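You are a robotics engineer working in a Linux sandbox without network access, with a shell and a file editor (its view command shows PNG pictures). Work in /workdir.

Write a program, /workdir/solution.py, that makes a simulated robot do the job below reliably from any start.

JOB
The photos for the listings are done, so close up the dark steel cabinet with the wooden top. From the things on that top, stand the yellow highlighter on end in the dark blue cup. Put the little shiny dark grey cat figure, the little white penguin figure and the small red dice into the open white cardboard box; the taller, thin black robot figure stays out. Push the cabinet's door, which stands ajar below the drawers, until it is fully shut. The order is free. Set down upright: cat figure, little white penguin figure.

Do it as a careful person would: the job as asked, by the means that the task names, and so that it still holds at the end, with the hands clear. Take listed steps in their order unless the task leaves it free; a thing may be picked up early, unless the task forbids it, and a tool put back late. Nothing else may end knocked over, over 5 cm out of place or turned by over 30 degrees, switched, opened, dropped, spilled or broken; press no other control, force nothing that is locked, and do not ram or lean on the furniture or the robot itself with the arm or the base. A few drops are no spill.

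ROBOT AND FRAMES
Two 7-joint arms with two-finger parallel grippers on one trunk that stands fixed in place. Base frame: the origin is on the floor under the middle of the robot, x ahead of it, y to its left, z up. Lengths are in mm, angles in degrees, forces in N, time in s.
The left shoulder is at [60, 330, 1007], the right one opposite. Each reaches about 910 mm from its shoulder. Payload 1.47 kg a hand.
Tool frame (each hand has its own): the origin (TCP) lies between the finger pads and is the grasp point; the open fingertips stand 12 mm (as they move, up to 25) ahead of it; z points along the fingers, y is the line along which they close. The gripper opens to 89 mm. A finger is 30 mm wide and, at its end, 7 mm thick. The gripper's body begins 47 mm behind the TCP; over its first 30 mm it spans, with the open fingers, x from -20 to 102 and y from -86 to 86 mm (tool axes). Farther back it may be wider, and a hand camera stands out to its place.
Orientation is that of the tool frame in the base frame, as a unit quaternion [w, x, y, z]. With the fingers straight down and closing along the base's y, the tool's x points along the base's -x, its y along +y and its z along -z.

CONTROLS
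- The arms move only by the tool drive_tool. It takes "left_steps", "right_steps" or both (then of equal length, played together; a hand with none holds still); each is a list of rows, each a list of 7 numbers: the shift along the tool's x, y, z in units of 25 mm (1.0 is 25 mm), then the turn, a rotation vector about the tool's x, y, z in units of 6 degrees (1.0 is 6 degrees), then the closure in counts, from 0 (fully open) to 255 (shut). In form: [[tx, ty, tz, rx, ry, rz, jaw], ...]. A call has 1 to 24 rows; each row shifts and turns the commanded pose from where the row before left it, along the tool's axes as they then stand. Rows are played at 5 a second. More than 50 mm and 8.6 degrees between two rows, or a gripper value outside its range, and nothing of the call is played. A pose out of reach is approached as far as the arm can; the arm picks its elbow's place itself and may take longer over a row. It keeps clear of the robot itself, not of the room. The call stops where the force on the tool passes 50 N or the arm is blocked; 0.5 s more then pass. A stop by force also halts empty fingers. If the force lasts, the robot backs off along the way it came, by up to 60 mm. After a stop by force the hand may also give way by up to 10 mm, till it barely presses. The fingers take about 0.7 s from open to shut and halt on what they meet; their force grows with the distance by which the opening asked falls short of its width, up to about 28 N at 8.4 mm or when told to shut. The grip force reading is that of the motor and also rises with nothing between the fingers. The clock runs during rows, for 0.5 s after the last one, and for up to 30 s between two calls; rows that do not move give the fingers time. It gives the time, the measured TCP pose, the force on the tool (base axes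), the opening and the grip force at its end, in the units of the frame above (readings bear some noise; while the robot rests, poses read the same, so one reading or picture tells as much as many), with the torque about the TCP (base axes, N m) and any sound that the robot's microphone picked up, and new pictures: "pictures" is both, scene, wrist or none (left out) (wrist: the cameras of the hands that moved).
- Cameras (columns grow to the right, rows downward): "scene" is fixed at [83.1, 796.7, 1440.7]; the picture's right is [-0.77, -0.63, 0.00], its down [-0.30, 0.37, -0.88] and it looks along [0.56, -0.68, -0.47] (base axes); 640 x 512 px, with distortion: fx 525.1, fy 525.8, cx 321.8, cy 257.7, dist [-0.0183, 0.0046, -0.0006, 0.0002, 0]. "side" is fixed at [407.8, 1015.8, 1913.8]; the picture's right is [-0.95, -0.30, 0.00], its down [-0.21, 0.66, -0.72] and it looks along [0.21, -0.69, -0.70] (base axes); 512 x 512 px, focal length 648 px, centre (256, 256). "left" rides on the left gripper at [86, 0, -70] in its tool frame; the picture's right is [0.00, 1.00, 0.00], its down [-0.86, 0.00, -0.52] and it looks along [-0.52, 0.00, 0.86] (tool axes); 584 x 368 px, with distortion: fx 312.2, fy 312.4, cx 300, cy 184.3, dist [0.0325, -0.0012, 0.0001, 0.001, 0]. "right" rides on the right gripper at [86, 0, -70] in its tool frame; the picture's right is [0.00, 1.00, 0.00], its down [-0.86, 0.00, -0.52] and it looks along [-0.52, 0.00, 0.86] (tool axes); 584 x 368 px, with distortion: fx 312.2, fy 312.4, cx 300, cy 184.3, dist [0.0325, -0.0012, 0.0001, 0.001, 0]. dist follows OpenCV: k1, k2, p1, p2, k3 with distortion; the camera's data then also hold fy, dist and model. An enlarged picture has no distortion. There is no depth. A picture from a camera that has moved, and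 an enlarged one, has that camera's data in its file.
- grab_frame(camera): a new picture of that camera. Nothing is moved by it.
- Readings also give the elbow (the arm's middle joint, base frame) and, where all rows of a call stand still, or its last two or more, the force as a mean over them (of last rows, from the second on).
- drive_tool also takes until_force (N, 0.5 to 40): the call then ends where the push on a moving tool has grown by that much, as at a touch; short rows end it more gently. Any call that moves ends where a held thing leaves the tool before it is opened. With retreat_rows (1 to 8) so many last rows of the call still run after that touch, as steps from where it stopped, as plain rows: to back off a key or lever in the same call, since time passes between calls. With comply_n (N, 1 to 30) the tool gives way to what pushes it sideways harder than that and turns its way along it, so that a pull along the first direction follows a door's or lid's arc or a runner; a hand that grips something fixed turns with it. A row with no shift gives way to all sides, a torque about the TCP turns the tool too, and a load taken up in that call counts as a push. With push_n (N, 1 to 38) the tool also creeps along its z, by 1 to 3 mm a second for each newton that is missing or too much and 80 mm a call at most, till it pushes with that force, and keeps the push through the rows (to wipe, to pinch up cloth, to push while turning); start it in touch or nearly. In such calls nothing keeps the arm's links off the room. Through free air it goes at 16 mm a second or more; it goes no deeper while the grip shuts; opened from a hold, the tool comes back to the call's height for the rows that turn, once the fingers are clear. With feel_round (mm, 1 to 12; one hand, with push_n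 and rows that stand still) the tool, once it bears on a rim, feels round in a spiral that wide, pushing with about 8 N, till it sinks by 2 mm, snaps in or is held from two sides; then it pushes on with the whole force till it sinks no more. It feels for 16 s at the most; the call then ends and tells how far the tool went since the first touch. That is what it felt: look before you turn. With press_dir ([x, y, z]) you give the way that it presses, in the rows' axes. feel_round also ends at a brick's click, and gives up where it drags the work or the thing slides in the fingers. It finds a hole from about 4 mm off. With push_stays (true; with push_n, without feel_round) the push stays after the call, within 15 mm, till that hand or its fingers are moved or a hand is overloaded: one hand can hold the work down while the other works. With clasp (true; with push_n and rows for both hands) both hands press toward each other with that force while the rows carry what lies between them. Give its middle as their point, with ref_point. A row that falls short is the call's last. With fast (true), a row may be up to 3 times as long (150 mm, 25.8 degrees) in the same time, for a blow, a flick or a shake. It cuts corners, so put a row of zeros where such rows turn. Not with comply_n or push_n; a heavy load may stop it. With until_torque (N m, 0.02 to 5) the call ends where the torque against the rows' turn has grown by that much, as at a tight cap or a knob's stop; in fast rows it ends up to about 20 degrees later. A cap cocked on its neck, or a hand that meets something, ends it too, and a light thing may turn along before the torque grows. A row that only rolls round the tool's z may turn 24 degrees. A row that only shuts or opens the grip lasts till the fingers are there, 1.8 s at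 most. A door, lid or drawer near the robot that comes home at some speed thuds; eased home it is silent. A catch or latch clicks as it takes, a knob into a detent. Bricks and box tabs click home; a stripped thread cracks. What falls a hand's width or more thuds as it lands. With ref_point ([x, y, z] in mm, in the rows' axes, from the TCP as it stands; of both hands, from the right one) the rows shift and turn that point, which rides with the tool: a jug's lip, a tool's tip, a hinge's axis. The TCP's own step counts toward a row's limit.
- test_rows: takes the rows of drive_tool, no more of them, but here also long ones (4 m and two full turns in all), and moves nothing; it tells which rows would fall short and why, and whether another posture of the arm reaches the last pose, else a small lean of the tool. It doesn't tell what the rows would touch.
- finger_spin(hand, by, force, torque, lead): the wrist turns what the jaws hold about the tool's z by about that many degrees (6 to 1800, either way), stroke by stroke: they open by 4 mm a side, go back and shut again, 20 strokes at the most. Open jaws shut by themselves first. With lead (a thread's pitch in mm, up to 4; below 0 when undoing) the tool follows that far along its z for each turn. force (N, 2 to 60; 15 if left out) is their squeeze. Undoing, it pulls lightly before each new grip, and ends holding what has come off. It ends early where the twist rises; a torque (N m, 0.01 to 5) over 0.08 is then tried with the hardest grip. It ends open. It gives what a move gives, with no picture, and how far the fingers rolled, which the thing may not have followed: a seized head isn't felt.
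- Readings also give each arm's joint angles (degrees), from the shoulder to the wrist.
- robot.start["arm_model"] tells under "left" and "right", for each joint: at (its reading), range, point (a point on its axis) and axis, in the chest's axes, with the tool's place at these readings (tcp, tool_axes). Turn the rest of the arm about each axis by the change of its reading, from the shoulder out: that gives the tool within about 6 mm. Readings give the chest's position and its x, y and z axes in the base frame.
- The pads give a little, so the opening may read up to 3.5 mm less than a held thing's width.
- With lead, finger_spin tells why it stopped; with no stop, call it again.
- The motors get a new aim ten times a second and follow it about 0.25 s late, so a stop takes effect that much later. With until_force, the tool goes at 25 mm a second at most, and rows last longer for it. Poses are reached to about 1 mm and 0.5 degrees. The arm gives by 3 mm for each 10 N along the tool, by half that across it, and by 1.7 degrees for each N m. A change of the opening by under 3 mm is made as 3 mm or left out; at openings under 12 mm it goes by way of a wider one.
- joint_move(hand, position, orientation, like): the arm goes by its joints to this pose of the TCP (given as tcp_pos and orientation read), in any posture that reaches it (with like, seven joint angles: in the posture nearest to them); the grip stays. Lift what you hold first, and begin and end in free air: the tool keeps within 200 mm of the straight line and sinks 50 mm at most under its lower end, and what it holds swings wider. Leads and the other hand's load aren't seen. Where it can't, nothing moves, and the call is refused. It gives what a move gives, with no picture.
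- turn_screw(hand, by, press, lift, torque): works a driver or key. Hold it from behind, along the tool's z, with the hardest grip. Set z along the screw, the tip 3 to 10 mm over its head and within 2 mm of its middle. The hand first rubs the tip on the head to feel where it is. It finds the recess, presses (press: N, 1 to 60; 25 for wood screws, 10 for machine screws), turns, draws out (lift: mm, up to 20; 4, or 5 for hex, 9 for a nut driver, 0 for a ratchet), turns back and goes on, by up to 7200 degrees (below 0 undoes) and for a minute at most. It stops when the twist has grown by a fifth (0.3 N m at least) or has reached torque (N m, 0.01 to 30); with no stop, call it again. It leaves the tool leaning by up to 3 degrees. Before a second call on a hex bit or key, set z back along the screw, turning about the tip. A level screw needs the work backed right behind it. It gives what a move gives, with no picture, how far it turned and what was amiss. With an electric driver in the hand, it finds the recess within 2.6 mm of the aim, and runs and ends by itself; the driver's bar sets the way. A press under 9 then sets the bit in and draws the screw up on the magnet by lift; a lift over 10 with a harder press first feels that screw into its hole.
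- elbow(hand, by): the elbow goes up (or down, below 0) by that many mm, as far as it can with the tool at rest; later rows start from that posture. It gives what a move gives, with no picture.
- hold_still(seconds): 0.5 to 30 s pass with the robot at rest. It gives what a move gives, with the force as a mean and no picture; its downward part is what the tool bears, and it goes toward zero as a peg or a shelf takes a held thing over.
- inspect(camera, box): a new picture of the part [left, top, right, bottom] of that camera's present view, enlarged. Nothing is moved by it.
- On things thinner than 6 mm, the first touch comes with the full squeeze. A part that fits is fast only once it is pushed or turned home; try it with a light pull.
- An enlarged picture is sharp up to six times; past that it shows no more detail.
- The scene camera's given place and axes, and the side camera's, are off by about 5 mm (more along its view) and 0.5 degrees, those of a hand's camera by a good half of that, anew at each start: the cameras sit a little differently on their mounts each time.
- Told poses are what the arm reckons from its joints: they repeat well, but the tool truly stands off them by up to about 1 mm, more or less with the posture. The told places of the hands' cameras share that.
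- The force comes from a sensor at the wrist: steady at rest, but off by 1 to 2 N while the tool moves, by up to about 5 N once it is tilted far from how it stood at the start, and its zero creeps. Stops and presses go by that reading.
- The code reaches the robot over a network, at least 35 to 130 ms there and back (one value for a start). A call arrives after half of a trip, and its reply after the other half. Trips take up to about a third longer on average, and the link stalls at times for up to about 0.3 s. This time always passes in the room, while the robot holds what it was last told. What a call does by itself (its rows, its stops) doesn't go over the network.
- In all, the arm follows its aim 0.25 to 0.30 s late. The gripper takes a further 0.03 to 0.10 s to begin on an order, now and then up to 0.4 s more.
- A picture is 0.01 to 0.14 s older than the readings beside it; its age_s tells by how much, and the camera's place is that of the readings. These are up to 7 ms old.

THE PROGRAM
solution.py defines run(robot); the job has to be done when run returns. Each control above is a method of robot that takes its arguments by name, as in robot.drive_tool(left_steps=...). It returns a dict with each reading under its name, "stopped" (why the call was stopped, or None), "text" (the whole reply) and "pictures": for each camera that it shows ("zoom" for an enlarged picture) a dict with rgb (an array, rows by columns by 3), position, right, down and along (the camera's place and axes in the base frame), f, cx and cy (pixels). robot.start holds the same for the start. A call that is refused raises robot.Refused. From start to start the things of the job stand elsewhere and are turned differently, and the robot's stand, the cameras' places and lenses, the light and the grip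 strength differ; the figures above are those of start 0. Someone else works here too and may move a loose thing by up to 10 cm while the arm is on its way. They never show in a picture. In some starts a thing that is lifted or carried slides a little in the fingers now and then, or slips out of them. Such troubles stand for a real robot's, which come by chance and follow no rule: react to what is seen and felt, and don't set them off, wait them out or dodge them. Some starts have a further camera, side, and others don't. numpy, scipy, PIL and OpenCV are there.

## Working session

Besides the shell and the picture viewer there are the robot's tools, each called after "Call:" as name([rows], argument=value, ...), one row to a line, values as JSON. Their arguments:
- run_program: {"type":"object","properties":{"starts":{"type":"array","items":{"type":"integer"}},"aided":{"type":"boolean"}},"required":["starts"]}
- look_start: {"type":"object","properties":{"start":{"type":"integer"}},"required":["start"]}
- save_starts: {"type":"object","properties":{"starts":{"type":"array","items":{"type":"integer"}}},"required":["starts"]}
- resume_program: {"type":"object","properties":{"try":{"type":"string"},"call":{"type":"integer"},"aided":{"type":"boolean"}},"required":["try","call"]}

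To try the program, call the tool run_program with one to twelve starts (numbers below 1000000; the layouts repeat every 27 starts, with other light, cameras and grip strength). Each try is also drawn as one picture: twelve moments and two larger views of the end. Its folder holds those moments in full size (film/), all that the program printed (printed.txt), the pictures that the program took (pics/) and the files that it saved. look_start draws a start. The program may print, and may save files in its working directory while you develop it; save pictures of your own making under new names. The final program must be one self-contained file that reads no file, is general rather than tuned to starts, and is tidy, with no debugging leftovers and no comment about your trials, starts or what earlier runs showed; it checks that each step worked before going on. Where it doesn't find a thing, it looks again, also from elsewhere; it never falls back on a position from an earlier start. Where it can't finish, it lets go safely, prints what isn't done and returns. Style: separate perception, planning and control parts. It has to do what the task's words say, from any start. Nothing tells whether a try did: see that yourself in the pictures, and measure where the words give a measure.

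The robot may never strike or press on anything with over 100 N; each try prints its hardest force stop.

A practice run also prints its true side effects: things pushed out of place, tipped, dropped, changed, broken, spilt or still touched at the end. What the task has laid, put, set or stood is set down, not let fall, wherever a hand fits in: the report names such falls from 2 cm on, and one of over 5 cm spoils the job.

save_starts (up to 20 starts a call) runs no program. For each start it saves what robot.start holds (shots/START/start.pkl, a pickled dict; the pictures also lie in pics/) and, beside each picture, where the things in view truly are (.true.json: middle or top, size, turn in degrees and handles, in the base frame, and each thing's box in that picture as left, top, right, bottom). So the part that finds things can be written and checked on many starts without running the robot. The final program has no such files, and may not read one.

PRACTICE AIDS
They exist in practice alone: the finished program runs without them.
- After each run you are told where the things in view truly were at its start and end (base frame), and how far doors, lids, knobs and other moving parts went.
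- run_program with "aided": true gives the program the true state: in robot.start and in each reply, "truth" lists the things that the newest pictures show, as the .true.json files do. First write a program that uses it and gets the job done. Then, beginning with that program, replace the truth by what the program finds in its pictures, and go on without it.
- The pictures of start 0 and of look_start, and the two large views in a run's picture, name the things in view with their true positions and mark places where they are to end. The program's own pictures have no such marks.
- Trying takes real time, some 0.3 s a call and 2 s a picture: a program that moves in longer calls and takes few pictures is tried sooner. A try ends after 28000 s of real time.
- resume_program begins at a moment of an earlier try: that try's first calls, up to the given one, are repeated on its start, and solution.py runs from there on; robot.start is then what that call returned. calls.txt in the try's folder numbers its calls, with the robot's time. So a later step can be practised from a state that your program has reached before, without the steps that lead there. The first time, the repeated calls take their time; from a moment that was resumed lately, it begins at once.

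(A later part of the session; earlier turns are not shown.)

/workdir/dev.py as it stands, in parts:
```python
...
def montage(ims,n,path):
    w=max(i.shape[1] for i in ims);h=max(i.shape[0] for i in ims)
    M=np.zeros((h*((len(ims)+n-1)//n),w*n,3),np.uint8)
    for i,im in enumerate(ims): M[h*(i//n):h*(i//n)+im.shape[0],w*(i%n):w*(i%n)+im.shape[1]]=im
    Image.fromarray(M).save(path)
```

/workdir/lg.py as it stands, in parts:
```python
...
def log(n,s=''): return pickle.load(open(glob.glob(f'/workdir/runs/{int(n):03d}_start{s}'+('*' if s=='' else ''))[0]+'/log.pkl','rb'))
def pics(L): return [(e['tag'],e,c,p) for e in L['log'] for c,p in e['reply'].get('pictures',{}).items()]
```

```bash
cd /workdir && cat src/34_grasps.py src/36_door.py
```

```text
# ---- Grips and set-downs.

# Ways to hold a thing: the tool's pose in its frame, the height of the pinched point on its axis, a cost.
Grips = namedtuple("Grips", "tool height cost")
# Ways to stand at a thing: its pose, the tool's poses from there up into free air, the index of the grip,
# the jaws' opening, a cost, and the arm's postures below and above.
Stances = namedtuple("Stances", "thing way grip opening cost low high")
Move = namedtuple("Move", "name hand grip takes rest cost")
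WAY_STEPS = np.array([0, 0.12, 0.3, 0.6, 1])
RELAY_COST = 3.0


def select(rows, index):
    return type(rows)(*(field[index] for field in rows))


def ranked(*parts):
    """The feasible stances of all parts, the cheapest first."""
    every = Stances(*map(np.concatenate, zip(*parts)))
    return select(every, np.argsort(every.cost)[:np.isfinite(every.cost).sum()])


def grip_at(height, angle, pad_x, pad_z):
    """Tool pose in a thing's frame: the axis point at `height` lies at (pad_x, pad_z) between the pads."""
    return shift(z=height) @ leaning(angle) @ shift(-pad_x, 0, -pad_z)


def low_pad_point(tilt, height):
    """Middle of the leaning pad at `height` above its lowest corner."""
    c, s = np.cos(np.radians(tilt)), abs(np.sin(np.radians(tilt)))
    back, front = -height * s / c, min(height * c / max(s, 1e-6), (2 * PAD_HALF_WIDTH - height * s) / c)
    ahead = (back + front) / 2
    x = -PAD_HALF_WIDTH + height * s + ahead * c
    return (x if tilt >= 0 else -x), fingertip(16) - height * c + ahead * s


def grips_for(name):
    shape, grips, tilts = SHAPES[name], [], (0, 15, 25, 34, 41, 48, 55)
    for tilt, rise in product(tilts, (0, 4.5) if name == DICE else ()):
        tool = grip_at(9.5 + rise, tilt, *low_pad_point(tilt, 8.0))
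        grips.append((tool, 9.5, rise / 5 + 0.4 * (tilt / 45) ** 2))
    for tilt, (rank, height) in product(tilts, enumerate(shape.standing_holds)):
        tool = grip_at(height, tilt, -8 * min(1, tilt / 25), fingertip(16) - 8)
        grips.append((tool, height, 0.33 * rank + 0.4 * (tilt / 45) ** 2))
    for height, tilt, side in product(shape.lying_holds, (-38, -20, 0, 20, 35, 48, 60), (-90, 90)):
        tool = grip_at(height, tilt + side, *low_pad_point(tilt, shape.lying_height - 1.0))
        grips.append((tool, height, 0.4 * (height < 12) if name == PEN else 2.0))
    return Grips(*map(np.array, zip(*grips)))


def look_alikes(name, pose):
    """Poses of a resting thing that are all the same to the jaws."""
    if name in FIGURES and is_upright(pose):
        return pose @ turn("z", np.arange(0, 360, 10))
    return pose @ turn("z", np.arange(0, 360, 90 if name == DICE else 180))


def ways_up(hand, name, things, tools, lift):
    """Tool poses that rise by `lift`; near the end of the arm's reach they swing back about the thing's foot."""
    ends = np.einsum("nij,ej->nei", things[:, :3], [(0, 0, 0, 1), (0, 0, SHAPES[name].length, 1)])
    foot = np.where(np.abs(things[:, 2:3, 2]) > 0.5, ends[np.arange(len(ends)), ends[..., 2].argmin(1)], ends.mean(1))
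    outward = heading(foot - SHOULDER[hand])
    frame = shift(*foot.T) @ turn("z", outward)
    local = turn("z", -outward) @ moved(tools, -foot)
    swing = np.clip(0.25 * (wrist_distance(hand, moved(tools, lift)) - 600), 0, 25)
    return np.stack([moved(frame @ turn("y", -swing * f ** 2) @ local, f * lift) for f in WAY_STEPS], 1)


def stances(space, name, things, grip, cost, grips, opening, floor, lift, group=0, tries=24):
    """The best few stances for each grip and group, out of the thing's candidate poses with the given grips."""
    tools, cost = things @ grips.tool[grip], cost.astype(float)
    reach, group = wrist_distance(space.hand, tools), grip + len(grips.cost) * np.broadcast_to(group, grip.shape)
    cost += 1.5 * shortfall(-reach, -590, -MOST_WRIST_DISTANCE) + shortfall(reach, 280, 170)
    keep = np.flatnonzero(np.isfinite(cost) & (tools[:, 2, 2] < -0.2))

    def narrowed(extra):
        cost[keep] += extra
        return keep[np.isfinite(cost[keep])]

    for spheres, wanted, least in ((pad_spheres(16)[::7], 0.1, 0.0), (housing_spheres(opening), 10, 4)):
        heights = tools[keep, 2, :3] @ spheres[:, :3].T + tools[keep, 2, 3:] - spheres[:, 3]
        keep = narrowed(shortfall(heights.min(1) - floor, wanted, least))
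    keep = narrowed(2.5 * shortfall(gripper_gap(tools[keep], opening, space.obstacles), 12, 3))
    keep = best_of_groups(keep, cost, group, 3 * tries)
    way = ways_up(space.hand, name, things[keep], tools[keep], lift(things[keep], tools[keep]))
    gaps = gripper_gap(way.reshape(-1, 4, 4), opening, space.obstacles).reshape(-1, len(WAY_STEPS))
    total = cost[keep] - 2.5 * shortfall(gaps[:, 0], 12, 3) + 2.5 * shortfall(gaps.min(1), 12, 3)
    spheres, held = SHAPES[name].spheres, way @ np.linalg.inv(grips.tool[grip[keep]])[:, None]
    room = least_gap(space.obstacles, carried(held.reshape(-1, 4, 4), spheres), spheres[:, 3]).reshape(gaps.shape)
    total += shortfall(room.min(1) - np.minimum(room[:, 0], 8), 0, -4)
    best = best_of_groups(np.flatnonzero(np.isfinite(total)), total, group[keep], tries)
    extra, low, high = space.postures(way[best, 0], way[best, -2], way[best, -1])
    chosen = keep[best]
    return ranked(Stances(things[chosen], way[best], grip[chosen], np.full(len(best), opening), total[best] + extra, low, high))


def best_of_groups(index, cost, group, count):
    index = index[np.lexsort((cost[index], group[index]))]
    rank = np.arange(len(index)) - np.searchsorted(group[index], group[index])
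    return index[rank < count]


def straight_up(_, tools):
    """Offsets that lift the tools, drawing leaning ones back a little."""
    return 74 * (UP - 0.3 * tools[:, :3, 2] * (1, 1, 0))


def out_of_cup(things, _):
    """Offsets that draw the highlighter out with its lower end well inside the rim."""
    axis = things[:, :3, 2] * np.sign(things[:, 2:3, 2])
    return 124 * (UP + 0.4 * axis * (1, 1, 0))


def takes(world, space, name, grips):
    """Stances that pick the thing up. Jaws that close askew on a lying thing turn it about the pinched point."""
    pose, alike = world.things[name], look_alikes(name, world.things[name])
    boxed = world.in_box(middle(name, pose))
    opening, floor, found = SHAPES[name].take_opening - 6 * boxed, TOP + BOX_FLOOR * boxed, []
    choices = [((0,), opening)] if len(alike) > 4 else [((-24, -12, 0, 12, 24), opening), ((-56, -45, -34, 34, 45, 56), opening + 20)]
    for angles, width in choices:
        which, grip, askew = grid(np.arange(len(alike)), np.arange(len(grips.cost)), angles)
        pinched = pose[:3, 3] + grips.height[grip, None] * pose[:3, 2]
        things = shift(*pinched.T) @ turn("z", askew) @ moved(alike[which], -pinched)
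        spheres = SHAPES[name].spheres
        room = least_gap(space.obstacles, carried(things, spheres), spheres[:, 3])
        cost = np.where(askew == 0, 0, (np.abs(askew) / 22) ** 1.5 + shortfall(room, 10, 2))
        found.append(stances(space, name, things, grip, cost, grips, width, floor, straight_up))
    return ranked(*found)


def fall_cost(height):
    """Cost of letting a thing go above its floor, where the hand does not fit any lower."""
    return height / 7 + 4.0 * (height > 18)


def box_puts(world, space, name, grips):
    """Stances that set the thing down in the box, a few for each part of its floor. A far box is searched more finely."""
    box, spheres = world.things[BOX], SHAPES[name].spheres
    distance = norm(box[:3, 3] - SHOULDER[space.hand])
    step, yaws = (5, np.arange(-56, 57, 8)) if distance > 780 else (10, np.arange(-90, 91, 15))
    spots = np.c_[tuple(grid(np.arange(-60, 61, step), np.arange(-40, 41, step), [0]))]
    spot, yaw, drop = grid(np.arange(len(spots)), yaws, (0, 6, 12, 17, 26) if name == DICE else (0,))
    x, y, _ = apply(box, spots[spot]).T
    things = shift(x, y, TOP + BOX_FLOOR + drop) @ turn("z", yaw + heading(box[:3, 3] - SHOULDER[space.hand]))
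    cost = fall_cost(drop) + 2 * shortfall(least_gap(space.obstacles, carried(things, spheres), spheres[:, 3]), 16, 6)
    part = np.unique(np.floor(spots / (3 * step)), axis=0, return_inverse=True)[1].ravel()
    which, grip = grid(np.flatnonzero(np.isfinite(cost)), np.arange(len(grips.cost)))
    leaning_away = turn("z", np.where(grips.tool[:, 0, 2] < -0.1, 180, 0))
    return stances(space, name, things[which] @ leaning_away[grip], grip, cost[which], grips, SHAPES[name].release_opening,
                   TOP + BOX_FLOOR, straight_up, part[spot[which]], tries=1)


def cup_puts(world, space, grips):
    """Stances that stand the highlighter in the cup, on either end."""
    shape, wall = SHAPES[PEN], [cup_wall(np.eye(4))]
    flip, lean, foot, drop = grid((0, 1), np.arange(-24, 25, 4), np.arange(-20, 21, 4), (0, 4, 8, 12, 16, 24))
    ends = np.array([np.eye(4), shift(z=shape.length) @ turn("y", 180)])
    rim_of_cap = 8 * np.abs(np.sin(np.radians(lean))) * (1 - flip)
    inside = shift(foot, 0, CUP_FLOOR + drop + rim_of_cap) @ turn("y", lean) @ ends[flip]
    cost = fall_cost(drop) + (lean / 30) ** 2 + (foot / 25) ** 2
    cost += shortfall(least_gap(wall, carried(inside, shape.spheres), shape.spheres[:, 3]), 10, 3)
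    which, grip = grid(np.flatnonzero(np.isfinite(cost)), np.arange(len(grips.cost)))
    tools = inside[which] @ grips.tool[grip]
    fit = cost[which] + 2.5 * shortfall(gripper_gap(tools, shape.release_opening, wall), 12, 3)
    best = best_of_groups(np.flatnonzero(np.isfinite(fit)), fit, 100 * grip + lean[which], 1)
    pick, yaw = grid(best, np.arange(0, 360, 12))
    things = shift(*world.things[CUP][:3, 3]) @ turn("z", yaw) @ inside[which[pick]]
    return stances(space, PEN, things, grip[pick], cost[which[pick]], grips, shape.release_opening, TOP + CUP_FLOOR, out_of_cup)


def goal_puts(world, space, name, grips):
    return cup_puts(world, space, grips) if name == PEN else box_puts(world, space, name, grips)


def free_spots(world, name, count=7):
    """Roomy spots on the top, apart from each other, where a thing can be put down in between."""
    x, y = grid(np.arange(70, 260, 20), np.arange(-200, 320, 20))
    spots = apply(world.cabinet, np.c_[x, y, np.full(len(x), TOP + 20)])
    room = least_gap(Space(world, HANDS[0], without=(name,)).obstacles, spots.T[..., None], np.zeros(1))
    left, right = (norm(spots - SHOULDER[hand]) for hand in HANDS)
    score = np.minimum(room, 110) - 0.15 * np.abs(left - 600) - 0.1 * np.maximum(right - 700, 0) * (right.min() < 700)
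    score[(room < SHAPES[name].length / 2 + 25) | world.in_box(spots)] = -np.inf
    chosen = []
    while len(chosen) < count and np.isfinite(score.max()):
        chosen.append(spots[score.argmax()])
        score[norm(spots - chosen[-1]) < 65] = -np.inf
    return chosen


def resting_poses(world, name, lying):
    """Poses on free spots of the top: upright ones and, if asked for, lying ones."""
    poses = []
    for x, y, _ in free_spots(world, name):
        if name != PEN:
            poses += [shift(x, y, TOP) @ turn("z", yaw) for yaw in ((0, 30, 60) if name == DICE else (0,))]
        if lying:
            poses += [lying_pose(name, x, y, direction) for direction in range(0, 360, 30)]
    return poses


def top_puts(space, name, rests, grips):
    """Stances at the resting poses, and the index of each one's pose."""
    alike = [look_alikes(name, pose) for pose in rests]
    things, owner = np.concatenate(alike), np.repeat(np.arange(len(rests)), [len(poses) for poses in alike])
    which, grip = grid(np.arange(len(things)), np.arange(len(grips.cost)))
    found = stances(space, name, things[which], grip, np.zeros(len(grip)), grips, SHAPES[name].take_opening, TOP,
                    straight_up, owner[which], tries=2)
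    index = {pose.tobytes(): i for pose, i in zip(things, owner)}
    return found, np.array([index[pose.tobytes()] for pose in found.thing], int)


def cheapest(found, grips, rows=0, row_count=1):
    """Least cost of the stances for each row and grip."""
    cost = np.full((row_count, len(grips.cost)), np.inf)
    np.minimum.at(cost, (rows, found.grip), found.cost)
    return cost


def plan_move(world, name):
    """The next pick and place on the cheapest way to the thing's goal, by way of rests on the top if need be."""
    grips = grips_for(name)
    grip_costs = np.tile(grips.cost, len(HANDS))
    spaces = [Space(world.with_idle_arm_parked(hand), hand, without=(name,)) for hand in HANDS]
    take = [takes(world, space, name, grips) for space in spaces]
    first = np.concatenate([cheapest(found, grips)[0] for found in take]) + grip_costs
    direct = np.concatenate([cheapest(goal_puts(world, space, name, grips), grips)[0] for space in spaces])
    onward, relayed = direct, None
    rests = resting_poses(world, name, lying=not is_upright(world.things[name]))
    if rests and (first + direct).min() > first.min() + RELAY_COST + direct.min():
        puts = [top_puts(space, name, rests, grips) for space in spaces]
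        at_rest = np.concatenate([cheapest(found, grips, rows, len(rests)) for found, rows in puts], 1)
        for _ in range(2):
            relayed = at_rest + RELAY_COST + (at_rest + grip_costs + onward).min(1, keepdims=True)
            onward = np.minimum(direct, relayed.min(0))
    best = (first + onward).argmin()
    if not np.isfinite(first[best] + onward[best]):
        return None
    side, grip = divmod(best, len(grips.cost))
    rest = rests[relayed[:, best].argmin()] if onward[best] < direct[best] else None
    return Move(name, HANDS[side], grips.tool[grip], select(take[side], take[side].grip == grip), rest, first[best] + onward[best])


def hindrance(name, poses, later):
    """What it costs each of the later stances if the thing stands at each of the poses."""
    spheres, way = SHAPES[name].spheres, later.way.reshape(-1, 4, 4)
    costs = []
    for pose in poses:
        gaps = gripper_gap(way, later.opening[0], [balls(placed(pose, spheres))]).reshape(len(later.cost), -1)
        apart = norm((later.thing[:, :3, 3] - pose[:3, 3])[:, :2])
        costs.append(2.5 * shortfall(gaps.min(1), 12, 3) + 2 * shortfall(apart, 42, 29))
    return np.minimum(costs, 30)


def later_puts(world, name, count=60):
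    """The best stances for a thing that goes into the box later on."""
    grips, found = grips_for(name), []
    for hand in HANDS:
        some = box_puts(world, Space(world.with_idle_arm_parked(hand), hand, without=(name,)), name, grips)
        found.append(some._replace(cost=some.cost + grips.cost[some.grip]))
    found = ranked(*found)
    spot = np.unique(np.round(found.thing[:, :2, 3] / 15), axis=0, return_inverse=True)[1].ravel()
    return select(found, np.sort(best_of_groups(np.arange(len(spot)), found.cost, spot, 2))[:count])


def plan_puts(world, move, grip, waiting):
    """Stances that set the held thing down, the best first. In the box they leave room for the things that wait."""
    space, name = Space(world, move.hand, without=(move.name,)), move.name
    grips = Grips(grip[None], np.zeros(1), np.zeros(1))
    if move.rest is not None:
        return top_puts(space, name, [move.rest], grips)[0]
    found = goal_puts(world, space, name, grips)
    if name == PEN or not len(found.cost):
        return found
    later = [(other, later_puts(world, other)) for other in waiting if other not in (name, PEN)]
    later = [(other, puts) for other, puts in later if len(puts.cost)]
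    future = [puts.cost + hindrance(name, found.thing, puts) for _, puts in later]
    if len(later) == 2:
        (second, second_puts), (_, third_puts) = later
        future = [future[0] + (future[1][:, None] + hindrance(second, second_puts.thing, third_puts)).min(2)]
    return ranked(found._replace(cost=found.cost + sum(cost.min(1) for cost in future)))


# ---- Pushing the door, and places to look from.

# A way to push the door: the hand, its posture high above the door, the tool's poses from there down to
# a stand-off in front of the door, and its poses with the fingertips on the door as that swings shut.
Push = namedtuple("Push", "hand posture descent swing")
DOOR_STAND_OFF = 35.0


def door_pushes(world):
    """Ways to push the door shut with the fingertips near its top edge, the best first."""
    radius, height, tilt, steeper, yaw, roll = grid(np.arange(220, 541, 40), (572, 550), (25, 35, 45, 55, 65), (0, 15, 30, 45),
                                                    np.arange(-60, 61, 20), (0, 90, 180, 270))
    pads, housing, swing = pad_spheres(0), housing_spheres(0), []
    cost = ((500 - radius) / 300) ** 2 + (yaw / 70) ** 2 + (tilt / 60) ** 2 + steeper / 60
    cost[tilt - steeper < 10] = np.inf
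    for ajar in np.linspace(1, 0, 6):
        contact = shift(0, -radius, height) @ turn("z", yaw) @ leaning(tilt - ajar * steeper) @ turn("z", roll)
        contact[:, 0, 3] -= (carried(contact, pads)[0] + pads[:, 3]).max(1)
        swing.append(world.cabinet @ turn("z", -ajar * world.door_angle) @ contact)
        if ajar in (0, 1):
            cost += shortfall(least_gap(door_blocks(np.eye(4), 0), carried(contact, housing), housing[:, 3]), 8, 3)
    outward = -DOOR_STAND_OFF * (world.cabinet @ turn("z", -world.door_angle))[:3, 0]
    descent = [moved(swing[0], outward + rise * UP) for rise in (420, 280, 180, 90, 0)]
    stages, found = descent + swing, []
    over_door = block(world.cabinet, (-5, -1300, DOOR_TOP), CARCASS[1])
    for hand in HANDS:
        space = Space(world.with_idle_arm_parked(hand), hand, door=False)
        reach = np.array([wrist_distance(hand, stage) for stage in stages])
        total, least = cost + shortfall(-reach.max(0), -580, -635), np.full(len(cost), 35.0)
        for stage in stages[::-1]:
            keep = np.flatnonzero(np.isfinite(total) & (least > 16))
            least[keep] = np.min([least[keep], gripper_gap(stage[keep], 0, space.obstacles + space.stand, 35.0),
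                                  gripper_gap(stage[keep], 0, [over_door], 35.0) + 10], 0)
        total += shortfall(least, 35, 16)
        keep = np.argsort(total)[:min(500, np.isfinite(total).sum())]
        extra, _, postures = space.postures(*(stage[keep] for stage in stages[::-1]))
        unfolding = norm((postures - PARKED[hand]) * JOINT_SWEEP) / 2500
        for i, c, q in zip(keep, total[keep] + extra + unfolding, postures):
            if np.isfinite(c):
                found.append((c, Push(hand, q, [stage[i] for stage in descent], [stage[i] for stage in swing])))
    return [push for _, push in sorted(found, key=lambda pair: pair[0])]


def viewpoints(space, target, distance, slant=15.0, toward=None):
    """Postures in which the hand's camera looks at the target, the best first.

    The camera is to be about `distance` away, leaning by `slant` from the vertical, facing about `toward`.
    """
    outward = heading(target - SHOULDER[space.hand])
    yaw, lean, scale = grid(np.arange(-100, 101, 20), np.arange(-30, 66, 10), (0.85, 1, 1.2, 1.5))
    on_axis = CAMERA_PLACE + distance * scale[:, None] * CAMERA_ALONG
    tools = shift(*target) @ turn("z", outward + yaw) @ leaning(lean + CAMERA_TILT) @ shift(*-on_axis.T)
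    off_course = yaw if toward is None else np.degrees(wrapped(np.radians(outward + yaw - toward)))
    cost = (off_course / 45) ** 2 + ((lean - slant) / 15) ** 2 + (np.log(scale) / 0.2) ** 2
    reach = wrist_distance(space.hand, tools)
    cost += shortfall(-reach, -590, -635) + shortfall(reach, 280, 190)
    keep = np.flatnonzero(np.isfinite(cost))
    cost[keep] += 2 * shortfall(gripper_gap(tools[keep], FULL_OPENING, space.obstacles + [space.carcass], 50.0), 50, 25)
    keep = np.argsort(cost)[:min(40, np.isfinite(cost).sum())]
    extra, postures, _ = space.postures(tools[keep])
    return postures[np.argsort(cost[keep] + extra)[:np.isfinite(extra).sum()]]
```

```bash
cd /workdir && cat src/40_control.py src/50_job.py x_aid.py x_dev.py build.py off.py dev.py lg.py
```

```text
# ======================================================================================
# CONTROL
# ======================================================================================

class Rig:
    """The robot's controls, in terms of poses and postures."""

    ROW_SHIFT, ROW_TURN, MOST_ROWS, SHUT = 25.0, 6.0, 24, 255
    LONGEST_HOP = np.radians(28)

    def __init__(self, robot):
        self.robot, self.readings, self.postures = robot, {}, {}
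        self.closure = dict.fromkeys(HANDS, 0)
        self.note(robot.start)

    def note(self, reply):
        self.readings.update(reply)
        for hand in HANDS:
            self.postures[hand] = np.radians(READING_ZERO + READING_SIGN[hand] * self.readings[f"{hand}_joint angles"])

    def call(self, control, **arguments):
        try:
            reply = getattr(self.robot, control)(**arguments)
        except self.robot.Refused as refusal:
            raise Setback(f"{control} was refused: {refusal}") from refusal
        self.note(reply)
        return reply

    def pose(self, hand):
        pose = shift(*self.readings[f"{hand}_tcp_pos"])
        pose[:3, :3] = Rotation.from_quat(np.roll(self.readings[f"{hand}_orientation"], -1)).as_matrix()
        return pose

    def opening(self, hand):
        return self.readings[f"{hand}_gripper_width"]

    def force(self, hand):
        return np.array(self.readings[f"{hand}_wrist_force"])

    def holds_something(self, hand):
        return self.closure[hand] == self.SHUT and self.opening(hand) > 4

    def play(self, hand, rows, **options):
        """Play rows of shifts and turns. Returns why they were stopped, or None."""
        rows = [[float(value) for value in row] + [self.closure[hand]] for row in rows]
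        for first in range(0, len(rows), self.MOST_ROWS):
            stopped = self.call("drive_tool", **{f"{hand}_steps": rows[first:first + self.MOST_ROWS]}, **options)["stopped"]
            if stopped:
                return stopped
        return None

    def follow(self, hand, poses, pace=16.0, **options):
        """Drive the tool straight from pose to pose, by `pace` mm a row at most."""
        here, rows = self.pose(hand), []
        for pose in poses:
            distance, angle = pose_gap(here, pose)
            count = int(max(distance / pace, angle / 4)) + 1
            for there in blend(here, pose, np.arange(1, count + 1) / count):
                step, here = np.linalg.inv(here) @ there, there
                twist = Rotation.from_matrix(step[:3, :3]).as_rotvec(degrees=True)
                rows.append([*step[:3, 3] / self.ROW_SHIFT, *twist / self.ROW_TURN])
        return self.play(hand, rows + [np.zeros(6)] * ("until_force" not in options), **options)

    def reach(self, hand, poses, pace=16.0, **options):
        """Like follow, but the last pose has to be reached."""
        stopped = self.follow(hand, poses, pace, **options)
        distance, angle = pose_gap(self.pose(hand), poses[-1])
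        if stopped or distance > 4 or angle > 3:
            raise Setback(f"the {hand} hand fell short by {distance:.0f} mm: {stopped or 'out of reach'}")

    def run_through(self, hand, postures):
        """Take the arm through the postures by its joints, in hops short enough to keep to the straight lines."""
        for start, end in zip(postures, postures[1:]):
            for q in np.linspace(start, end, int(np.abs(end - start).max() / self.LONGEST_HOP) + 2)[1:]:
                pose = tool_at(hand, q)
                stopped = self.call("joint_move", hand=hand, position=pose[:3, 3].tolist(),
                                    orientation=np.roll(Rotation.from_matrix(pose[:3, :3]).as_quat(), 1).tolist(),
                                    like=(READING_SIGN[hand] * (np.degrees(q) - READING_ZERO)).tolist())["stopped"]
                if stopped or np.abs(self.postures[hand] - q).max() > np.radians(12):
                    raise Setback(f"the {hand} arm left its path: {stopped or 'it took another posture'}")

    def set_opening(self, hand, opening):
        closure = int(np.interp(opening, (0, 18.7, 54.1, 88.9), (self.SHUT, 200, 100, 0)))
        if closure != self.closure[hand]:
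            self.closure[hand] = closure
            self.play(hand, [np.zeros(6)])


# ======================================================================================
# THE JOB
# ======================================================================================

class Job:
    ORDER = (PEN, DICE, PENGUIN, CAT)

    def __init__(self, robot):
        self.rig = Rig(robot)
        self.eyes = Eyes(self.rig)
        self.world = self.eyes.first_look()
        self.held = None

    def travel(self, hand, goal, name=None, grip=None):
        """Bring the arm into a posture, with the named thing in its grip if it holds one."""
        load = None if name is None else placed(np.linalg.inv(grip), SHAPES[name].spheres)
        space = Space(self.world, hand, without=(name,))
        path = free_path(space, self.rig.postures[hand], goal, self.rig.opening(hand), load)
        if path is None:
            raise Setback(f"no free way for the {hand} arm")
        self.rig.run_through(hand, path)

    def park(self, hand):
        if np.abs(self.rig.postures[hand] - PARKED[hand]).max() > 0.1:
            self.travel(hand, PARKED[hand])

    def look(self, hand, target, distance, slant, tag, radius=None):
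        self.park(other_hand(hand))
        self.rig.set_opening(hand, 0)
        for q in viewpoints(Space(self.world, hand), target, distance, slant)[:1]:
            self.travel(hand, q)
            self.eyes.update(self.world, hand, tag)
            if radius:
                self.eyes.zoom(hand, target, radius)

    def pick(self, move):
        rig, world, hand, name = self.rig, self.world, move.hand, move.name
        take = select(move.takes, 0)
        self.park(other_hand(hand))
        rig.set_opening(hand, take.opening)
        self.travel(hand, take.high)
        way = take.way
        for stage in (slice(-1, 1, -1), slice(1, None, -1)):
            before = world.things[name]
            self.eyes.update(world, hand, f"take {name}")
            offset = middle(name, world.things[name]) - middle(name, before)
            if norm(offset) > 12:
                rig.reach(hand, way[-1:])
                raise Setback(f"the {name} has moved")
            way = moved(way, offset)
            rig.reach(hand, way[stage], pace=10)
        self.eyes.note(world, hand, f"at {name}")
        rig.set_opening(hand, 0)
        self.eyes.note(world, hand, f"closed {name}")
        stopped = rig.follow(hand, way[1:], pace=12)
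        self.eyes.update(world, hand, f"lifted {name}")
        if not rig.holds_something(hand):
            rig.reach(hand, way[-1:])
            raise Setback(f"the {name} is not in the hand")

    def place(self, move, waiting):
        rig, world, hand, name = self.rig, self.world, move.hand, move.name
        puts = plan_puts(world, move, move.grip, waiting)
        put = select(puts, 0)
        self.travel(hand, put.high, name, move.grip)
        self.eyes.update(world, hand, f"carried {name}")
        self.eyes.zoom("scene", rig.pose(hand)[:3, 3], 75)
        rig.reach(hand, put.way[-1:0:-1], pace=10)
        self.eyes.note(world, hand, f"low {name}")
        rig.follow(hand, [put.way[0]], pace=1.2, until_force=4)
        self.eyes.note(world, hand, f"down {name}")
        rig.set_opening(hand, max(put.opening, rig.opening(hand) + 10))
        self.eyes.note(world, hand, f"open {name}")
        rig.reach(hand, put.way[1:], pace=10)
        self.eyes.update(world, hand, f"left {name}")
        if name in FIGURES and move.rest is None:
            self.look(hand, world.things[BOX][:3, 3], 260, 20, "inbox", 100)

    def shut_door(self):
        rig, world = self.rig, self.world
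        push = door_pushes(world)[0]
        hand = push.hand
        self.park(other_hand(hand))
        rig.set_opening(hand, 0)
        self.travel(hand, push.posture)
        self.eyes.update(world, hand, "door top")
        rig.reach(hand, push.descent, pace=20)
        rig.reach(hand, push.swing[:-1], pace=8)
        inward = world.cabinet[:3, 0]
        stopped = rig.follow(hand, [push.swing[-1], moved(push.swing[-1], 15 * inward)], pace=2, until_force=12)
        say(stopped and stopped[:20], rig.readings.get("heard"), (rig.pose(hand) - push.swing[-1])[:3, 3] @ inward)
        rig.reach(hand, [push.swing[-3], *push.descent[::-1]], pace=20)
        self.eyes.update(world, hand, "door left")
        rig.call("grab_frame", camera="scene")

    def work(self):
        waiting = list(self.ORDER)
        for y in (280, 70, -130):
            self.look("left", apply(self.world.cabinet, (210, y, TOP)), 420, 25, "survey")
        self.look("left", apply(self.world.cabinet, (-110, -330, DOOR_TOP)), 600, 10, "doorview")
        for _ in range(10):
            if not waiting:
                break
            move = plan_move(self.world, waiting[0])
            if move is None:
                waiting.pop(0)
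                continue
            try:
                self.pick(move)
                self.place(move, waiting)
                if move.rest is None:
                    waiting.pop(0)
            except Setback as setback:
                say("SETBACK", setback)
                self.look("left", apply(self.world.cabinet, (210, 70, TOP)), 420, 25, "resurvey")
        self.shut_door()


def run(robot):
    Job(robot).work()


# ---------------- aided eyes
TN = {'little cat figure': CAT, 'little penguin figure': PENGUIN, 'dice': DICE, 'highlighter': PEN, 'pen cup': CUP, 'brush cup': CUP, 'open white box': BOX, 'open box': BOX}
def say(*a):
    with open('notes.txt', 'a') as f: print(*a, file=f)
class Eyes:
    def __init__(self, rig): self.rig = rig; self.last = {}
    def absorb(self, w, truth):
        for t in truth:
            n = TN.get(t['name'])
            if n is None: continue
            c = t.get('centre', t.get('top')); self.last[n] = t
            lying = n == PEN or (n in FIGURES and t.get('tilt', 0) > 60)
            w.things[n] = lying_pose(n, c[0], c[1], t['yaw'] + 180) if lying else shift(c[0], c[1], TOP) @ turn('z', t['yaw'])
    def first_look(self):
        tr = self.rig.robot.start['truth']
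        t = [x for x in tr if x['name'] == 'second cabinet door'][0]; p = np.array(t['pivot'], float); h = np.array(t['handles'][0]) - p
        a = round(np.degrees(np.arctan2(h[1], h[0]) - np.arctan2(-518, -274)) / 5) * 5
        w = World(shift(*p) @ turn('z', a), self.rig.postures); w.door_angle = 25
        w.things[ROBOT_FIGURE] = w.cabinet @ shift(291, 330, TOP)
        self.absorb(w, tr)
        return w
    def update(self, w, hand, tag):
        TAG[0] = tag
        self.rig.call('grab_frame', camera=hand)
        self.note(w, hand, tag)
        if tag.startswith('take') and not self.rig.pose(hand)[2, 3] < TOP + 75: self.zoom(hand, middle(tag[5:], w.things[tag[5:]]), 70 if PEN in tag else 40)
    def zoom(self, cam, c, rad):
        pc = self.rig.robot.start['pictures'][cam] if cam == 'scene' else self.rig.readings['pictures'][cam]
        d = np.array(c) - pc['position']; z = d @ pc['along']
        u, v = pc['cx'] + pc['f'] * d @ pc['right'] / z, pc['cy'] + pc['f'] * d @ pc['down'] / z; w = pc['f'] * rad / z
        H, W = pc['rgb'].shape[:2]
        try: self.rig.call('inspect', camera=cam, box=[int(max(0, u - w)), int(max(0, v - w)), int(min(W, u + w)), int(min(H, v + w))])
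        except Setback as e: say(e)
    def note(self, w, hand, tag):
        old = dict(self.last); r = self.rig.readings; self.absorb(w, r['truth'])
        T = self.rig.pose(hand); out = ''
        for n, t in self.last.items():
            c = np.array(t.get('centre', t.get('top')))
            if n in tag and n not in (CUP, BOX): out += f" in tool {apply(np.linalg.inv(T), c)} z{c[2]-TOP:.0f} tilt{t.get('tilt')} yaw{t['yaw']:.0f}"
            elif n in old and norm((c - old[n].get('centre', old[n].get('top')))[:2]) > 2.5: out += f" MOVED {n} {c - old[n].get('centre', old[n].get('top'))}"
        if 'door' in tag: out += str([t['now'] for t in r['truth'] if t['name'] == 'second cabinet door'])
        say(f"{self.rig.readings['clock']:.0f} {tag[:13]} w{self.rig.opening(hand)} f{self.rig.force(hand)[2]}{out}")


# ---------------- dev logging
import pickle as _pk, time as _tm, traceback as _tb
np.set_printoptions(precision=1, suppress=True, linewidth=170)
LOG = []
TAG = ['']
_call = Rig.call
def _logged(self, control, **a):
    t = _tm.time()
    r = _call(self, control, **a)
    LOG.append(dict(control=control, args=a, tag=TAG[0], wall=_tm.time() - t, reply={k: v for k, v in {**self.readings, **r}.items()}))
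    if 'pictures' not in r: LOG[-1]['reply'].pop('pictures', None)
    return r
Rig.call = _logged
_run = run
def run(robot):
    try:
        _run(robot)
    except Exception:
        print(_tb.format_exc()[-900:])
    _pk.dump(dict(start=robot.start, log=LOG), open('log.pkl', 'wb'))
import sys,glob
mode=sys.argv[1] if len(sys.argv)>1 else ''
s=''.join(open(f).read() for f in sorted(glob.glob('/workdir/src/*.py')))
open('/workdir/sol.py','w').write(s)
if mode=='lib': sys.exit()
for m in sys.argv[1:]: s+=open(f'/workdir/x_{m}.py').read()
open('/workdir/solution.py','w').write(s)
import os,dev,time,sys
from sol import *
np.set_printoptions(precision=1,suppress=True,linewidth=170)
NAMES={CAT:'little cat figure',PENGUIN:'little penguin figure',DICE:'dice',PEN:'highlighter',CUP:'pen cup',BOX:'open white box'}
def world(s):
    p,R,a=dev.frame(s);th=dev.truth(s);d=dev.load(s)
    w=World(shift(*p)@turn('z',a),{});w.door_angle=25
    for n,k in NAMES.items():
        t=th.get(k) or th.get({'pen cup':'brush cup','open white box':'open box'}[k]) or dict(top=[260,640,0],yaw=0);c=t.get('centre',t.get('top'))
        w.things[n]=lying_pose(n,c[0],c[1],t['yaw']+180) if n==PEN else shift(c[0],c[1],TOP)@turn('z',t['yaw'])
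    w.things[ROBOT_FIGURE]=w.cabinet@shift(291,330,TOP)
    for h in HANDS: w.postures[h]=np.radians(READING_ZERO+READING_SIGN[h]*np.array(d[h+'_joint angles']))
    return w
def desc(T):
    z=T[:3,2];return f"tilt{np.degrees(np.arccos(-z[2]))*np.sign(T[2,0]+1e-9):4.0f} az{heading(z if norm(z[:2])>.01 else T[:3,0]):5.0f}"
if __name__=='__main__':
  for s in [int(a) for a in sys.argv[1:]] or range(27):
    w=world(s);todo=[] if os.getenv('DOOR') else [PEN,DICE,PENGUIN,CAT];out=[];t=time.time()
    for it in range(8):
        if not todo: break
        n=todo[0];m=plan_move(w,n)
        if m is None: out.append(n[:3]+' NONE');todo.pop(0);continue
        w=w.with_idle_arm_parked(m.hand)
        p=plan_puts(w,m,m.grip,todo)
        if not len(p.cost): out.append(n[:3]+' NOPUT');todo.pop(0);continue
        out.append(f"{n[:3]} {m.hand[0]}{'' if m.rest is None else '*'} {m.cost:.1f}/{m.takes.cost[0]:.1f} t{desc(m.takes.way[0,0])[4:8].strip()},{desc(p.way[0,0])[4:8].strip()}")
        w.things[n]=p.thing[0]
        if m.rest is None: todo.pop(0)
    w=world(s);t1=time.time();ps=door_pushes(w)
    for h in ():
        sp=Space(w,h);pp=free_path(sp,w.postures[h],PARKED[h],89);out.append(f"park{h[0]} {sp.travel_gap(PARKED[h][None],89)[0]:.0f} {pp and len(pp)}")
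    if ps:
        p=ps[0];w=w.with_idle_arm_parked(p.hand);pp=free_path(Space(w,p.hand),PARKED[p.hand],p.posture,0)
        out.append(f"door {len(ps)} {p.hand[0]} {(np.linalg.inv(w.cabinet)@p.swing[-1])[1:3,3]} {desc(np.linalg.inv(w.cabinet)@p.swing[-1])} {desc(p.swing[0])[:8]} {np.degrees(p.posture).round()} {pp and len(pp)} {time.time()-t1:.1f}s")
    else: out.append('NODOOR')
    print(s,' | '.join(out),f'{time.time()-t:.0f}s',flush=True)
"""development helpers (not part of the solution)"""
import json,glob,pickle,numpy as np,cv2
from PIL import Image,ImageDraw
def load(s): return pickle.load(open(f'/workdir/shots/{s}/start.pkl','rb'))
def truth(s):
    th={}
    for k in (s%27,s%27+27,s):
        for f in glob.glob(f'/workdir/shots/{k}/pics/*.true.json'):
            for t in json.load(open(f))['things']: th[t['name']]=t
    return th
def frame(s):
    t=truth(s)['second cabinet door']; p=np.array(t['pivot'],float); h=np.array(t['handles'][0])-p
    a=np.degrees(np.arctan2(h[1],h[0])-np.arctan2(-518,-274)); a=round(a/5)*5
    c,sn=np.cos(np.radians(a)),np.sin(np.radians(a))
    return p,np.array([[c,-sn,0],[sn,c,0],[0,0,1]]),a
def proj(p,P):
    P=np.asarray(P,float)-p['position']
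    z=P@p['along']; x=P@p['right']/z; y=P@p['down']/z
    if 'dist' in p and p['dist'] is not None:
        k1,k2,p1,p2,k3=p['dist']; r=x*x+y*y; g=1+k1*r+k2*r*r+k3*r**3
        x,y=x*g+2*p1*x*y+p2*(r+2*x*x), y*g+p1*(r+2*y*y)+2*p2*x*y
    return np.stack([p['f']*x+p['cx'],p.get('fy',p['f'])*y+p['cy']],-1),z
def ray(p,uv):
    uv=np.asarray(uv,float).reshape(-1,1,2)
    K=np.array([[p['f'],0,p['cx']],[0,p.get('fy',p['f']),p['cy']],[0,0,1]])
    n=cv2.undistortPoints(uv,K,np.array(p.get('dist',np.zeros(5)),float)).reshape(-1,2)
    d=n[:,:1]*p['right']+n[:,1:]*p['down']+p['along']
    return d/np.linalg.norm(d,axis=1,keepdims=True)
def warp(p,P):
    uv,z=proj(p,P); uv=uv.astype(np.float32); uv[z<=0]=-10
    return cv2.remap(p['rgb'],uv[...,0],uv[...,1],cv2.INTER_LINEAR)
def montage(ims,n,path):
    w=max(i.shape[1] for i in ims);h=max(i.shape[0] for i in ims)
    M=np.zeros((h*((len(ims)+n-1)//n),w*n,3),np.uint8)
    for i,im in enumerate(ims): M[h*(i//n):h*(i//n)+im.shape[0],w*(i%n):w*(i%n)+im.shape[1]]=im
    Image.fromarray(M).save(path)
import pickle,glob,numpy as np,dev
def log(n,s=''): return pickle.load(open(glob.glob(f'/workdir/runs/{int(n):03d}_start{s}'+('*' if s=='' else ''))[0]+'/log.pkl','rb'))
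def pics(L): return [(e['tag'],e,c,p) for e in L['log'] for c,p in e['reply'].get('pictures',{}).items()]
```

```bash
cd /workdir && ls runs; cat runs/008_start6/notes.txt | cut -c1-170; echo; cat runs/008_start8/notes.txt | cut -c1-170 | head -70
```

```text
003_start0
004_start0
005_start0
006_start0
007_start0
008_start1
008_start13
008_start16
008_start2
008_start6
008_start8
17 survey w0.0 f1.3
19 survey w0.0 f1.0
21 survey w0.0 f0.9
22 doorview w0.0 f0.7[25.0]
31 take highligh w42.0 f0.1 in tool [-83.8  -0.1  44.4] z7 tilt14 yaw-86
34 take highligh w42.0 f-0.2 in tool [-46.5   0.2   5.4] z7 tilt14 yaw-86
35 at highlighte w42.0 f-0.3 in tool [-29.4  -0.1 -10.3] z7 tilt14 yaw-86
36 closed highli w22.4 f-0.3 in tool [-29.3  -0.1 -10.3] z7 tilt14 yaw-86
38 lifted highli w0.0 f0.1 in tool [-67.   -8.8  18.6] z7 tilt14 yaw-79
SETBACK the highlighter is not in the hand
44 resurvey w0.0 f1.0
53 take highligh w42.0 f-0.1 in tool [-58.4   0.   79.6] z7 tilt14 yaw-79
56 take highligh w42.0 f0.0 in tool [-28.5   0.2  36.2] z7 tilt14 yaw-79
58 at highlighte w42.0 f0.1 in tool [-15.4   0.1  16.6] z7 tilt14 yaw-79
59 closed highli w16.0 f0.1 in tool [-14.6  -3.1  15.6] z8 tilt10 yaw-78
62 lifted highli w16.0 f-0.4 in tool [-14.4  -2.6  15.6] z83 tilt10 yaw-79
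66 carried highl w16.0 f-0.4 in tool [-15.2  -3.1  16.2] z82 tilt10 yaw-90
70 low highlight w16.0 f-0.3 in tool [-14.7  -3.1  15.5] z17 tilt11 yaw-90
72 down highligh w16.0 f-0.1 in tool [-15.   -2.8  15.5] z8 tilt10 yaw-90
73 open highligh w42.8 f-0.2 in tool [-15.7  -2.9  16.2] z7 tilt14 yaw-90
76 left highligh w42.8 f-0.3 in tool [-60.2  -2.9  79. ] z7 tilt14 yaw-90
93 take highligh w42.4 f0.4 in tool [ 14.7   0.2 113.2] z7 tilt14 yaw-90
97 take highligh w42.4 f0.2 in tool [48.4 14.3 20.1] z7 tilt14 yaw-88
SETBACK the highlighter has moved
115 resurvey w0.0 f1.3
132 take highligh w42.4 f0.1 in tool [ 14.5  -1.1 112.7] z7 tilt14 yaw-88
135 take highligh w42.4 f-0.4 in tool [-9.9  0.2 65.9] z7 tilt14 yaw-88
137 at highlighte w42.4 f0.0 in tool [-19.5   1.   45.6] z7 tilt14 yaw-88
139 closed highli w22.4 f-0.1 in tool [-20.4   0.8  46.2] z7 tilt14 yaw-88
141 lifted highli w0.0 f-0.2 in tool [21.1 -3.7 91.4] z7 tilt14 yaw-75
SETBACK the highlighter is not in the hand
158 resurvey w0.0 f0.7
178 take highligh w41.6 f0.4 in tool [ 14.6  -1.2 112.1] z7 tilt14 yaw-75
182 take highligh w41.6 f0.2 in tool [-9.8  1.2 66.6] z7 tilt14 yaw-75
183 at highlighte w41.6 f0.0 in tool [-20.1  -0.5  45.8] z7 tilt14 yaw-75
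185 closed highli w22.0 f0.1 in tool [-21.    0.8  45.3] z8 tilt9 yaw-75
187 lifted highli w22.0 f-0.3 in tool [-20.3   0.8  45. ] z82 tilt9 yaw-75
193 carried highl w22.0 f-0.5 in tool [-22.4   0.4  45. ] z191 tilt100 yaw-156
197 low highlight w22.0 f-0.1 in tool [-22.2   0.4  45.3] z83 tilt83 yaw9
200 down highligh w22.0 f0.0 in tool [-21.9   0.2  44.4] z70 tilt82 yaw10
201 open highligh w32.8 f-0.3 in tool [-34.5  -1.   54.9] z53 tilt90 yaw89
205 left highligh w32.8 f-0.3 in tool [-139.6    0.9  117.2] z53 tilt90 yaw89
233 take dice w46.8 f0.5 in tool [-40.   -0.1  88.6] z9 tilt0 yaw-55
237 take dice w46.8 f0.3 in tool [-19.5   0.2  41.4] z9 tilt0 yaw-55
239 at dice w46.8 f0.3 in tool [-8.9  0.3 21.1] z9 tilt0 yaw-55
240 closed dice w19.2 f0.5 in tool [-8.3  0.6 20.7] z10 tilt1 yaw-56
242 lifted dice w19.2 f0.2 in tool [-9.3  0.1 20.7] z83 tilt1 yaw-55
254 carried dice w19.2 f0.9 in tool [-8.9 -0.2 21.1] z86 tilt3 yaw-18
257 low dice w19.2 f0.8 in tool [-9.1  0.1 20.8] z21 tilt1 yaw-18
260 down dice w19.2 f1.3 in tool [-8.4 -0.5 20.8] z13 tilt1 yaw-18
261 open dice w30.0 f0.8 in tool [-8.5  0.4 21.7] z12 tilt0 yaw-18
264 left dice w30.0 f0.9 in tool [-42.8   0.2  88.3] z12 tilt0 yaw-18
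270 take penguin  w46.0 f1.1 in tool [-58.9  -1.5  82.6] z20 tilt0 yaw-132
272 take penguin  w46.0 f0.5 in tool [-27.2   0.7  40.6] z20 tilt0 yaw-132
274 at penguin fi w46.0 f0.7 in tool [-13.1  -0.3  21.8] z20 tilt0 yaw-132
275 closed pengui w22.8 f0.9 in tool [-12.9  -0.3  21.7] z20 tilt0 yaw-132
278 lifted pengui w22.4 f0.6 in tool [-13.6  -0.3  21.7] z94 tilt3 yaw-132
285 carried pengu w22.4 f1.0 in tool [-13.9  -0.2  22.2] z96 tilt1 yaw-84
289 low penguin f w22.4 f1.1 in tool [-13.5  -0.1  21.9] z32 tilt0 yaw-84
291 down penguin  w22.4 f1.3 in tool [-13.6  -0.3  21.3] z23 tilt1 yaw-84
292 open penguin  w32.4 f1.4 in tool [-12.9  -0.   22. ] z23 tilt0 yaw-84
295 left penguin  w32.4 f1.3 in tool [-57.1   0.1  84.6] z23 tilt0 yaw-84
299 inbox w0.0 f1.1
SETBACK no free way for the right arm
324 resurvey w0.0 f1.2
SETBACK no free way for the right arm
348 resurvey w0.0 f0.9
SETBACK no free way for the right arm
370 resurvey w0.0 f1.3
386 door top w0.0 f0.1[25.0]
stopped in row 5 (ri click 1.1692619323730469
416 door left w0.0 f0.1[-0.0]

16 survey w0.0 f0.1
18 survey w0.0 f-1.2
21 survey w0.0 f0.0
23 doorview w0.0 f-0.3[25.0]
29 take highligh w42.2 f-0.9 in tool [-52.6  -0.4  97.7] z7 tilt14 yaw-49
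32 take highligh w42.2 f-0.2 in tool [-15.1  -0.2  59.3] z7 tilt14 yaw-49
34 at highlighte w42.2 f-0.2 in tool [ 1.6  0.1 43.4] z7 tilt14 yaw-49
35 closed highli w16.0 f-0.1 in tool [ 2.9 -2.1 43.5] z8 tilt9 yaw-50
37 lifted highli w16.0 f-0.2 in tool [ 2.4 -2.3 43.8] z82 tilt9 yaw-50
45 carried highl w16.0 f-0.4 in tool [ 2.1 -2.7 42.8] z187 tilt77 yaw-133
48 low highlight w16.0 f-0.4 in tool [ 2.8 -2.2 43.1] z77 tilt74 yaw-147
52 down highligh w16.0 f-0.4 in tool [ 2.1 -2.9 43. ] z62 tilt75 yaw-146
53 open highligh w26.9 f-0.4 in tool [-2.   2.2 54.7] z52 tilt71 yaw-130
56 left highligh w26.9 f-0.2 in tool [ 46.1   6.1 169.9] z52 tilt71 yaw-131
71 take dice w46.7 f-0.1 in tool [-40.2   0.5  89.2] z9 tilt0 yaw103
74 take dice w46.7 f-0.2 in tool [-18.4  -0.5  41.2] z9 tilt0 yaw103
75 at dice w46.7 f0.0 in tool [-9.4  0.2 21.2] z9 tilt0 yaw103
76 closed dice w18.9 f0.0 in tool [-9.   0.1 20.5] z10 tilt0 yaw103
79 lifted dice w18.9 f-0.1 in tool [-8.9 -0.  21.1] z83 tilt0 yaw103
85 carried dice w18.9 f-0.2 in tool [-9.6 -0.6 21.7] z92 tilt12 yaw83
88 low dice w18.9 f-0.5 in tool [-8.7 -0.2 21.4] z25 tilt0 yaw84
90 down dice w18.9 f-0.4 in tool [-9.2 -0.1 20.2] z19 tilt0 yaw83
91 open dice w28.8 f-0.4 in tool [-13.3  -0.1  26.2] z12 tilt0 yaw83
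94 left dice w28.8 f-0.2 in tool [-56.9  -4.4  86.8] z12 tilt0 yaw83
SETBACK no free way for the right arm
115 resurvey w0.0 f0.4
SETBACK no free way for the right arm
136 resurvey w0.0 f-0.4
SETBACK no free way for the right arm
156 resurvey w0.0 f-0.3
SETBACK no free way for the right arm
176 resurvey w0.0 f-0.3
SETBACK no free way for the right arm
195 resurvey w0.0 f-0.4
SETBACK no free way for the right arm
216 resurvey w0.0 f-0.4
SETBACK no free way for the right arm
238 resurvey w0.0 f-0.9
SETBACK no free way for the right arm
260 resurvey w0.0 f-0.5
276 door top w0.0 f0.4[25.0]
stopped in row 15 (r click 0.08837585449219887
298 door left w0.0 f-0.2[-0.0]
```

View /workdir/start0/pics/000_scene.png

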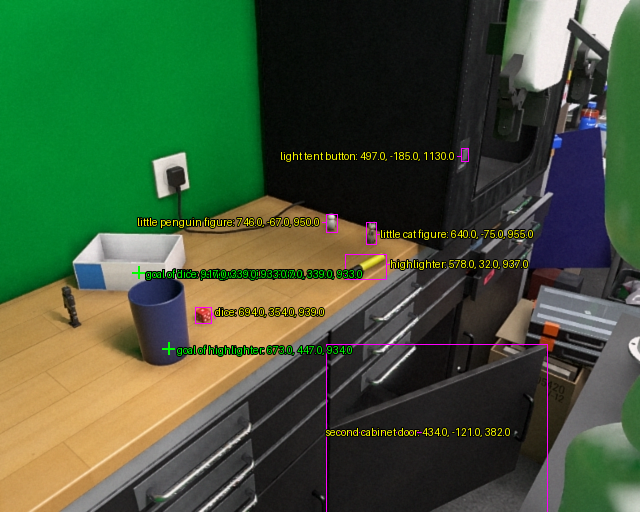

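```bash
cd /workdir && cat > t9.py <<'E'
import lg,dev
ims=[]
for n,s in ((7,0),(8,2),(8,8)):
    L=lg.log(n,s)
    P=[p for t,e,c,p in lg.pics(L) if t=='survey' and c=='left'][:3]
    ims+=[p['rgb'] for p in P]
dev.montage(ims,3,'v/surv.png')
L=lg.log(8,6)
last=None
for e in L['log']:
    t=[x for x in e['reply']['truth'] if x['name']=='highlighter']
    if t and 85<e['reply']['clock']<100: print(e['control'],e['tag'],round(e['reply']['clock'],1),t[0]['centre'],e['reply']['right_tcp_pos'],e['reply']['left_tcp_pos'])
E
python3 t9.py
```

```text
joint_move left highlighter 86.0 [632.0, 91.0, 937.0] [270.7, -508.5, 1131.6] [109.3, 513.6, 1107.4]
joint_move left highlighter 88.2 [632.0, 91.0, 937.0] [371.3, -424.7, 1126.5] [109.5, 513.6, 1107.4]
joint_move left highlighter 89.6 [632.0, 91.0, 937.0] [437.8, -297.5, 1115.3] [109.2, 513.7, 1107.4]
joint_move left highlighter 91.8 [632.0, 91.0, 937.0] [565.2, -103.6, 1098.9] [109.5, 513.6, 1107.4]
joint_move left highlighter 93.2 [632.0, 91.0, 937.0] [632.4, 32.8, 1035.2] [109.1, 513.9, 1107.4]
grab_frame take highlighter 93.2 [632.0, 91.0, 937.0] [632.4, 32.8, 1035.2] [109.1, 513.9, 1107.4]
inspect take highlighter 93.2 [632.0, 91.0, 937.0] [632.4, 32.8, 1035.2] [109.1, 513.9, 1107.4]
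drive_tool take highlighter 96.8 [618.0, 17.0, 937.0] [632.3, 42.6, 982.8] [109.4, 513.4, 1107.3]
grab_frame take highlighter 96.8 [618.0, 17.0, 937.0] [632.3, 42.6, 982.8] [109.4, 513.4, 1107.3]
drive_tool take highlighter 98.7 [618.0, 17.0, 937.0] [631.5, 33.8, 1034.4] [109.4, 513.5, 1107.3]
```

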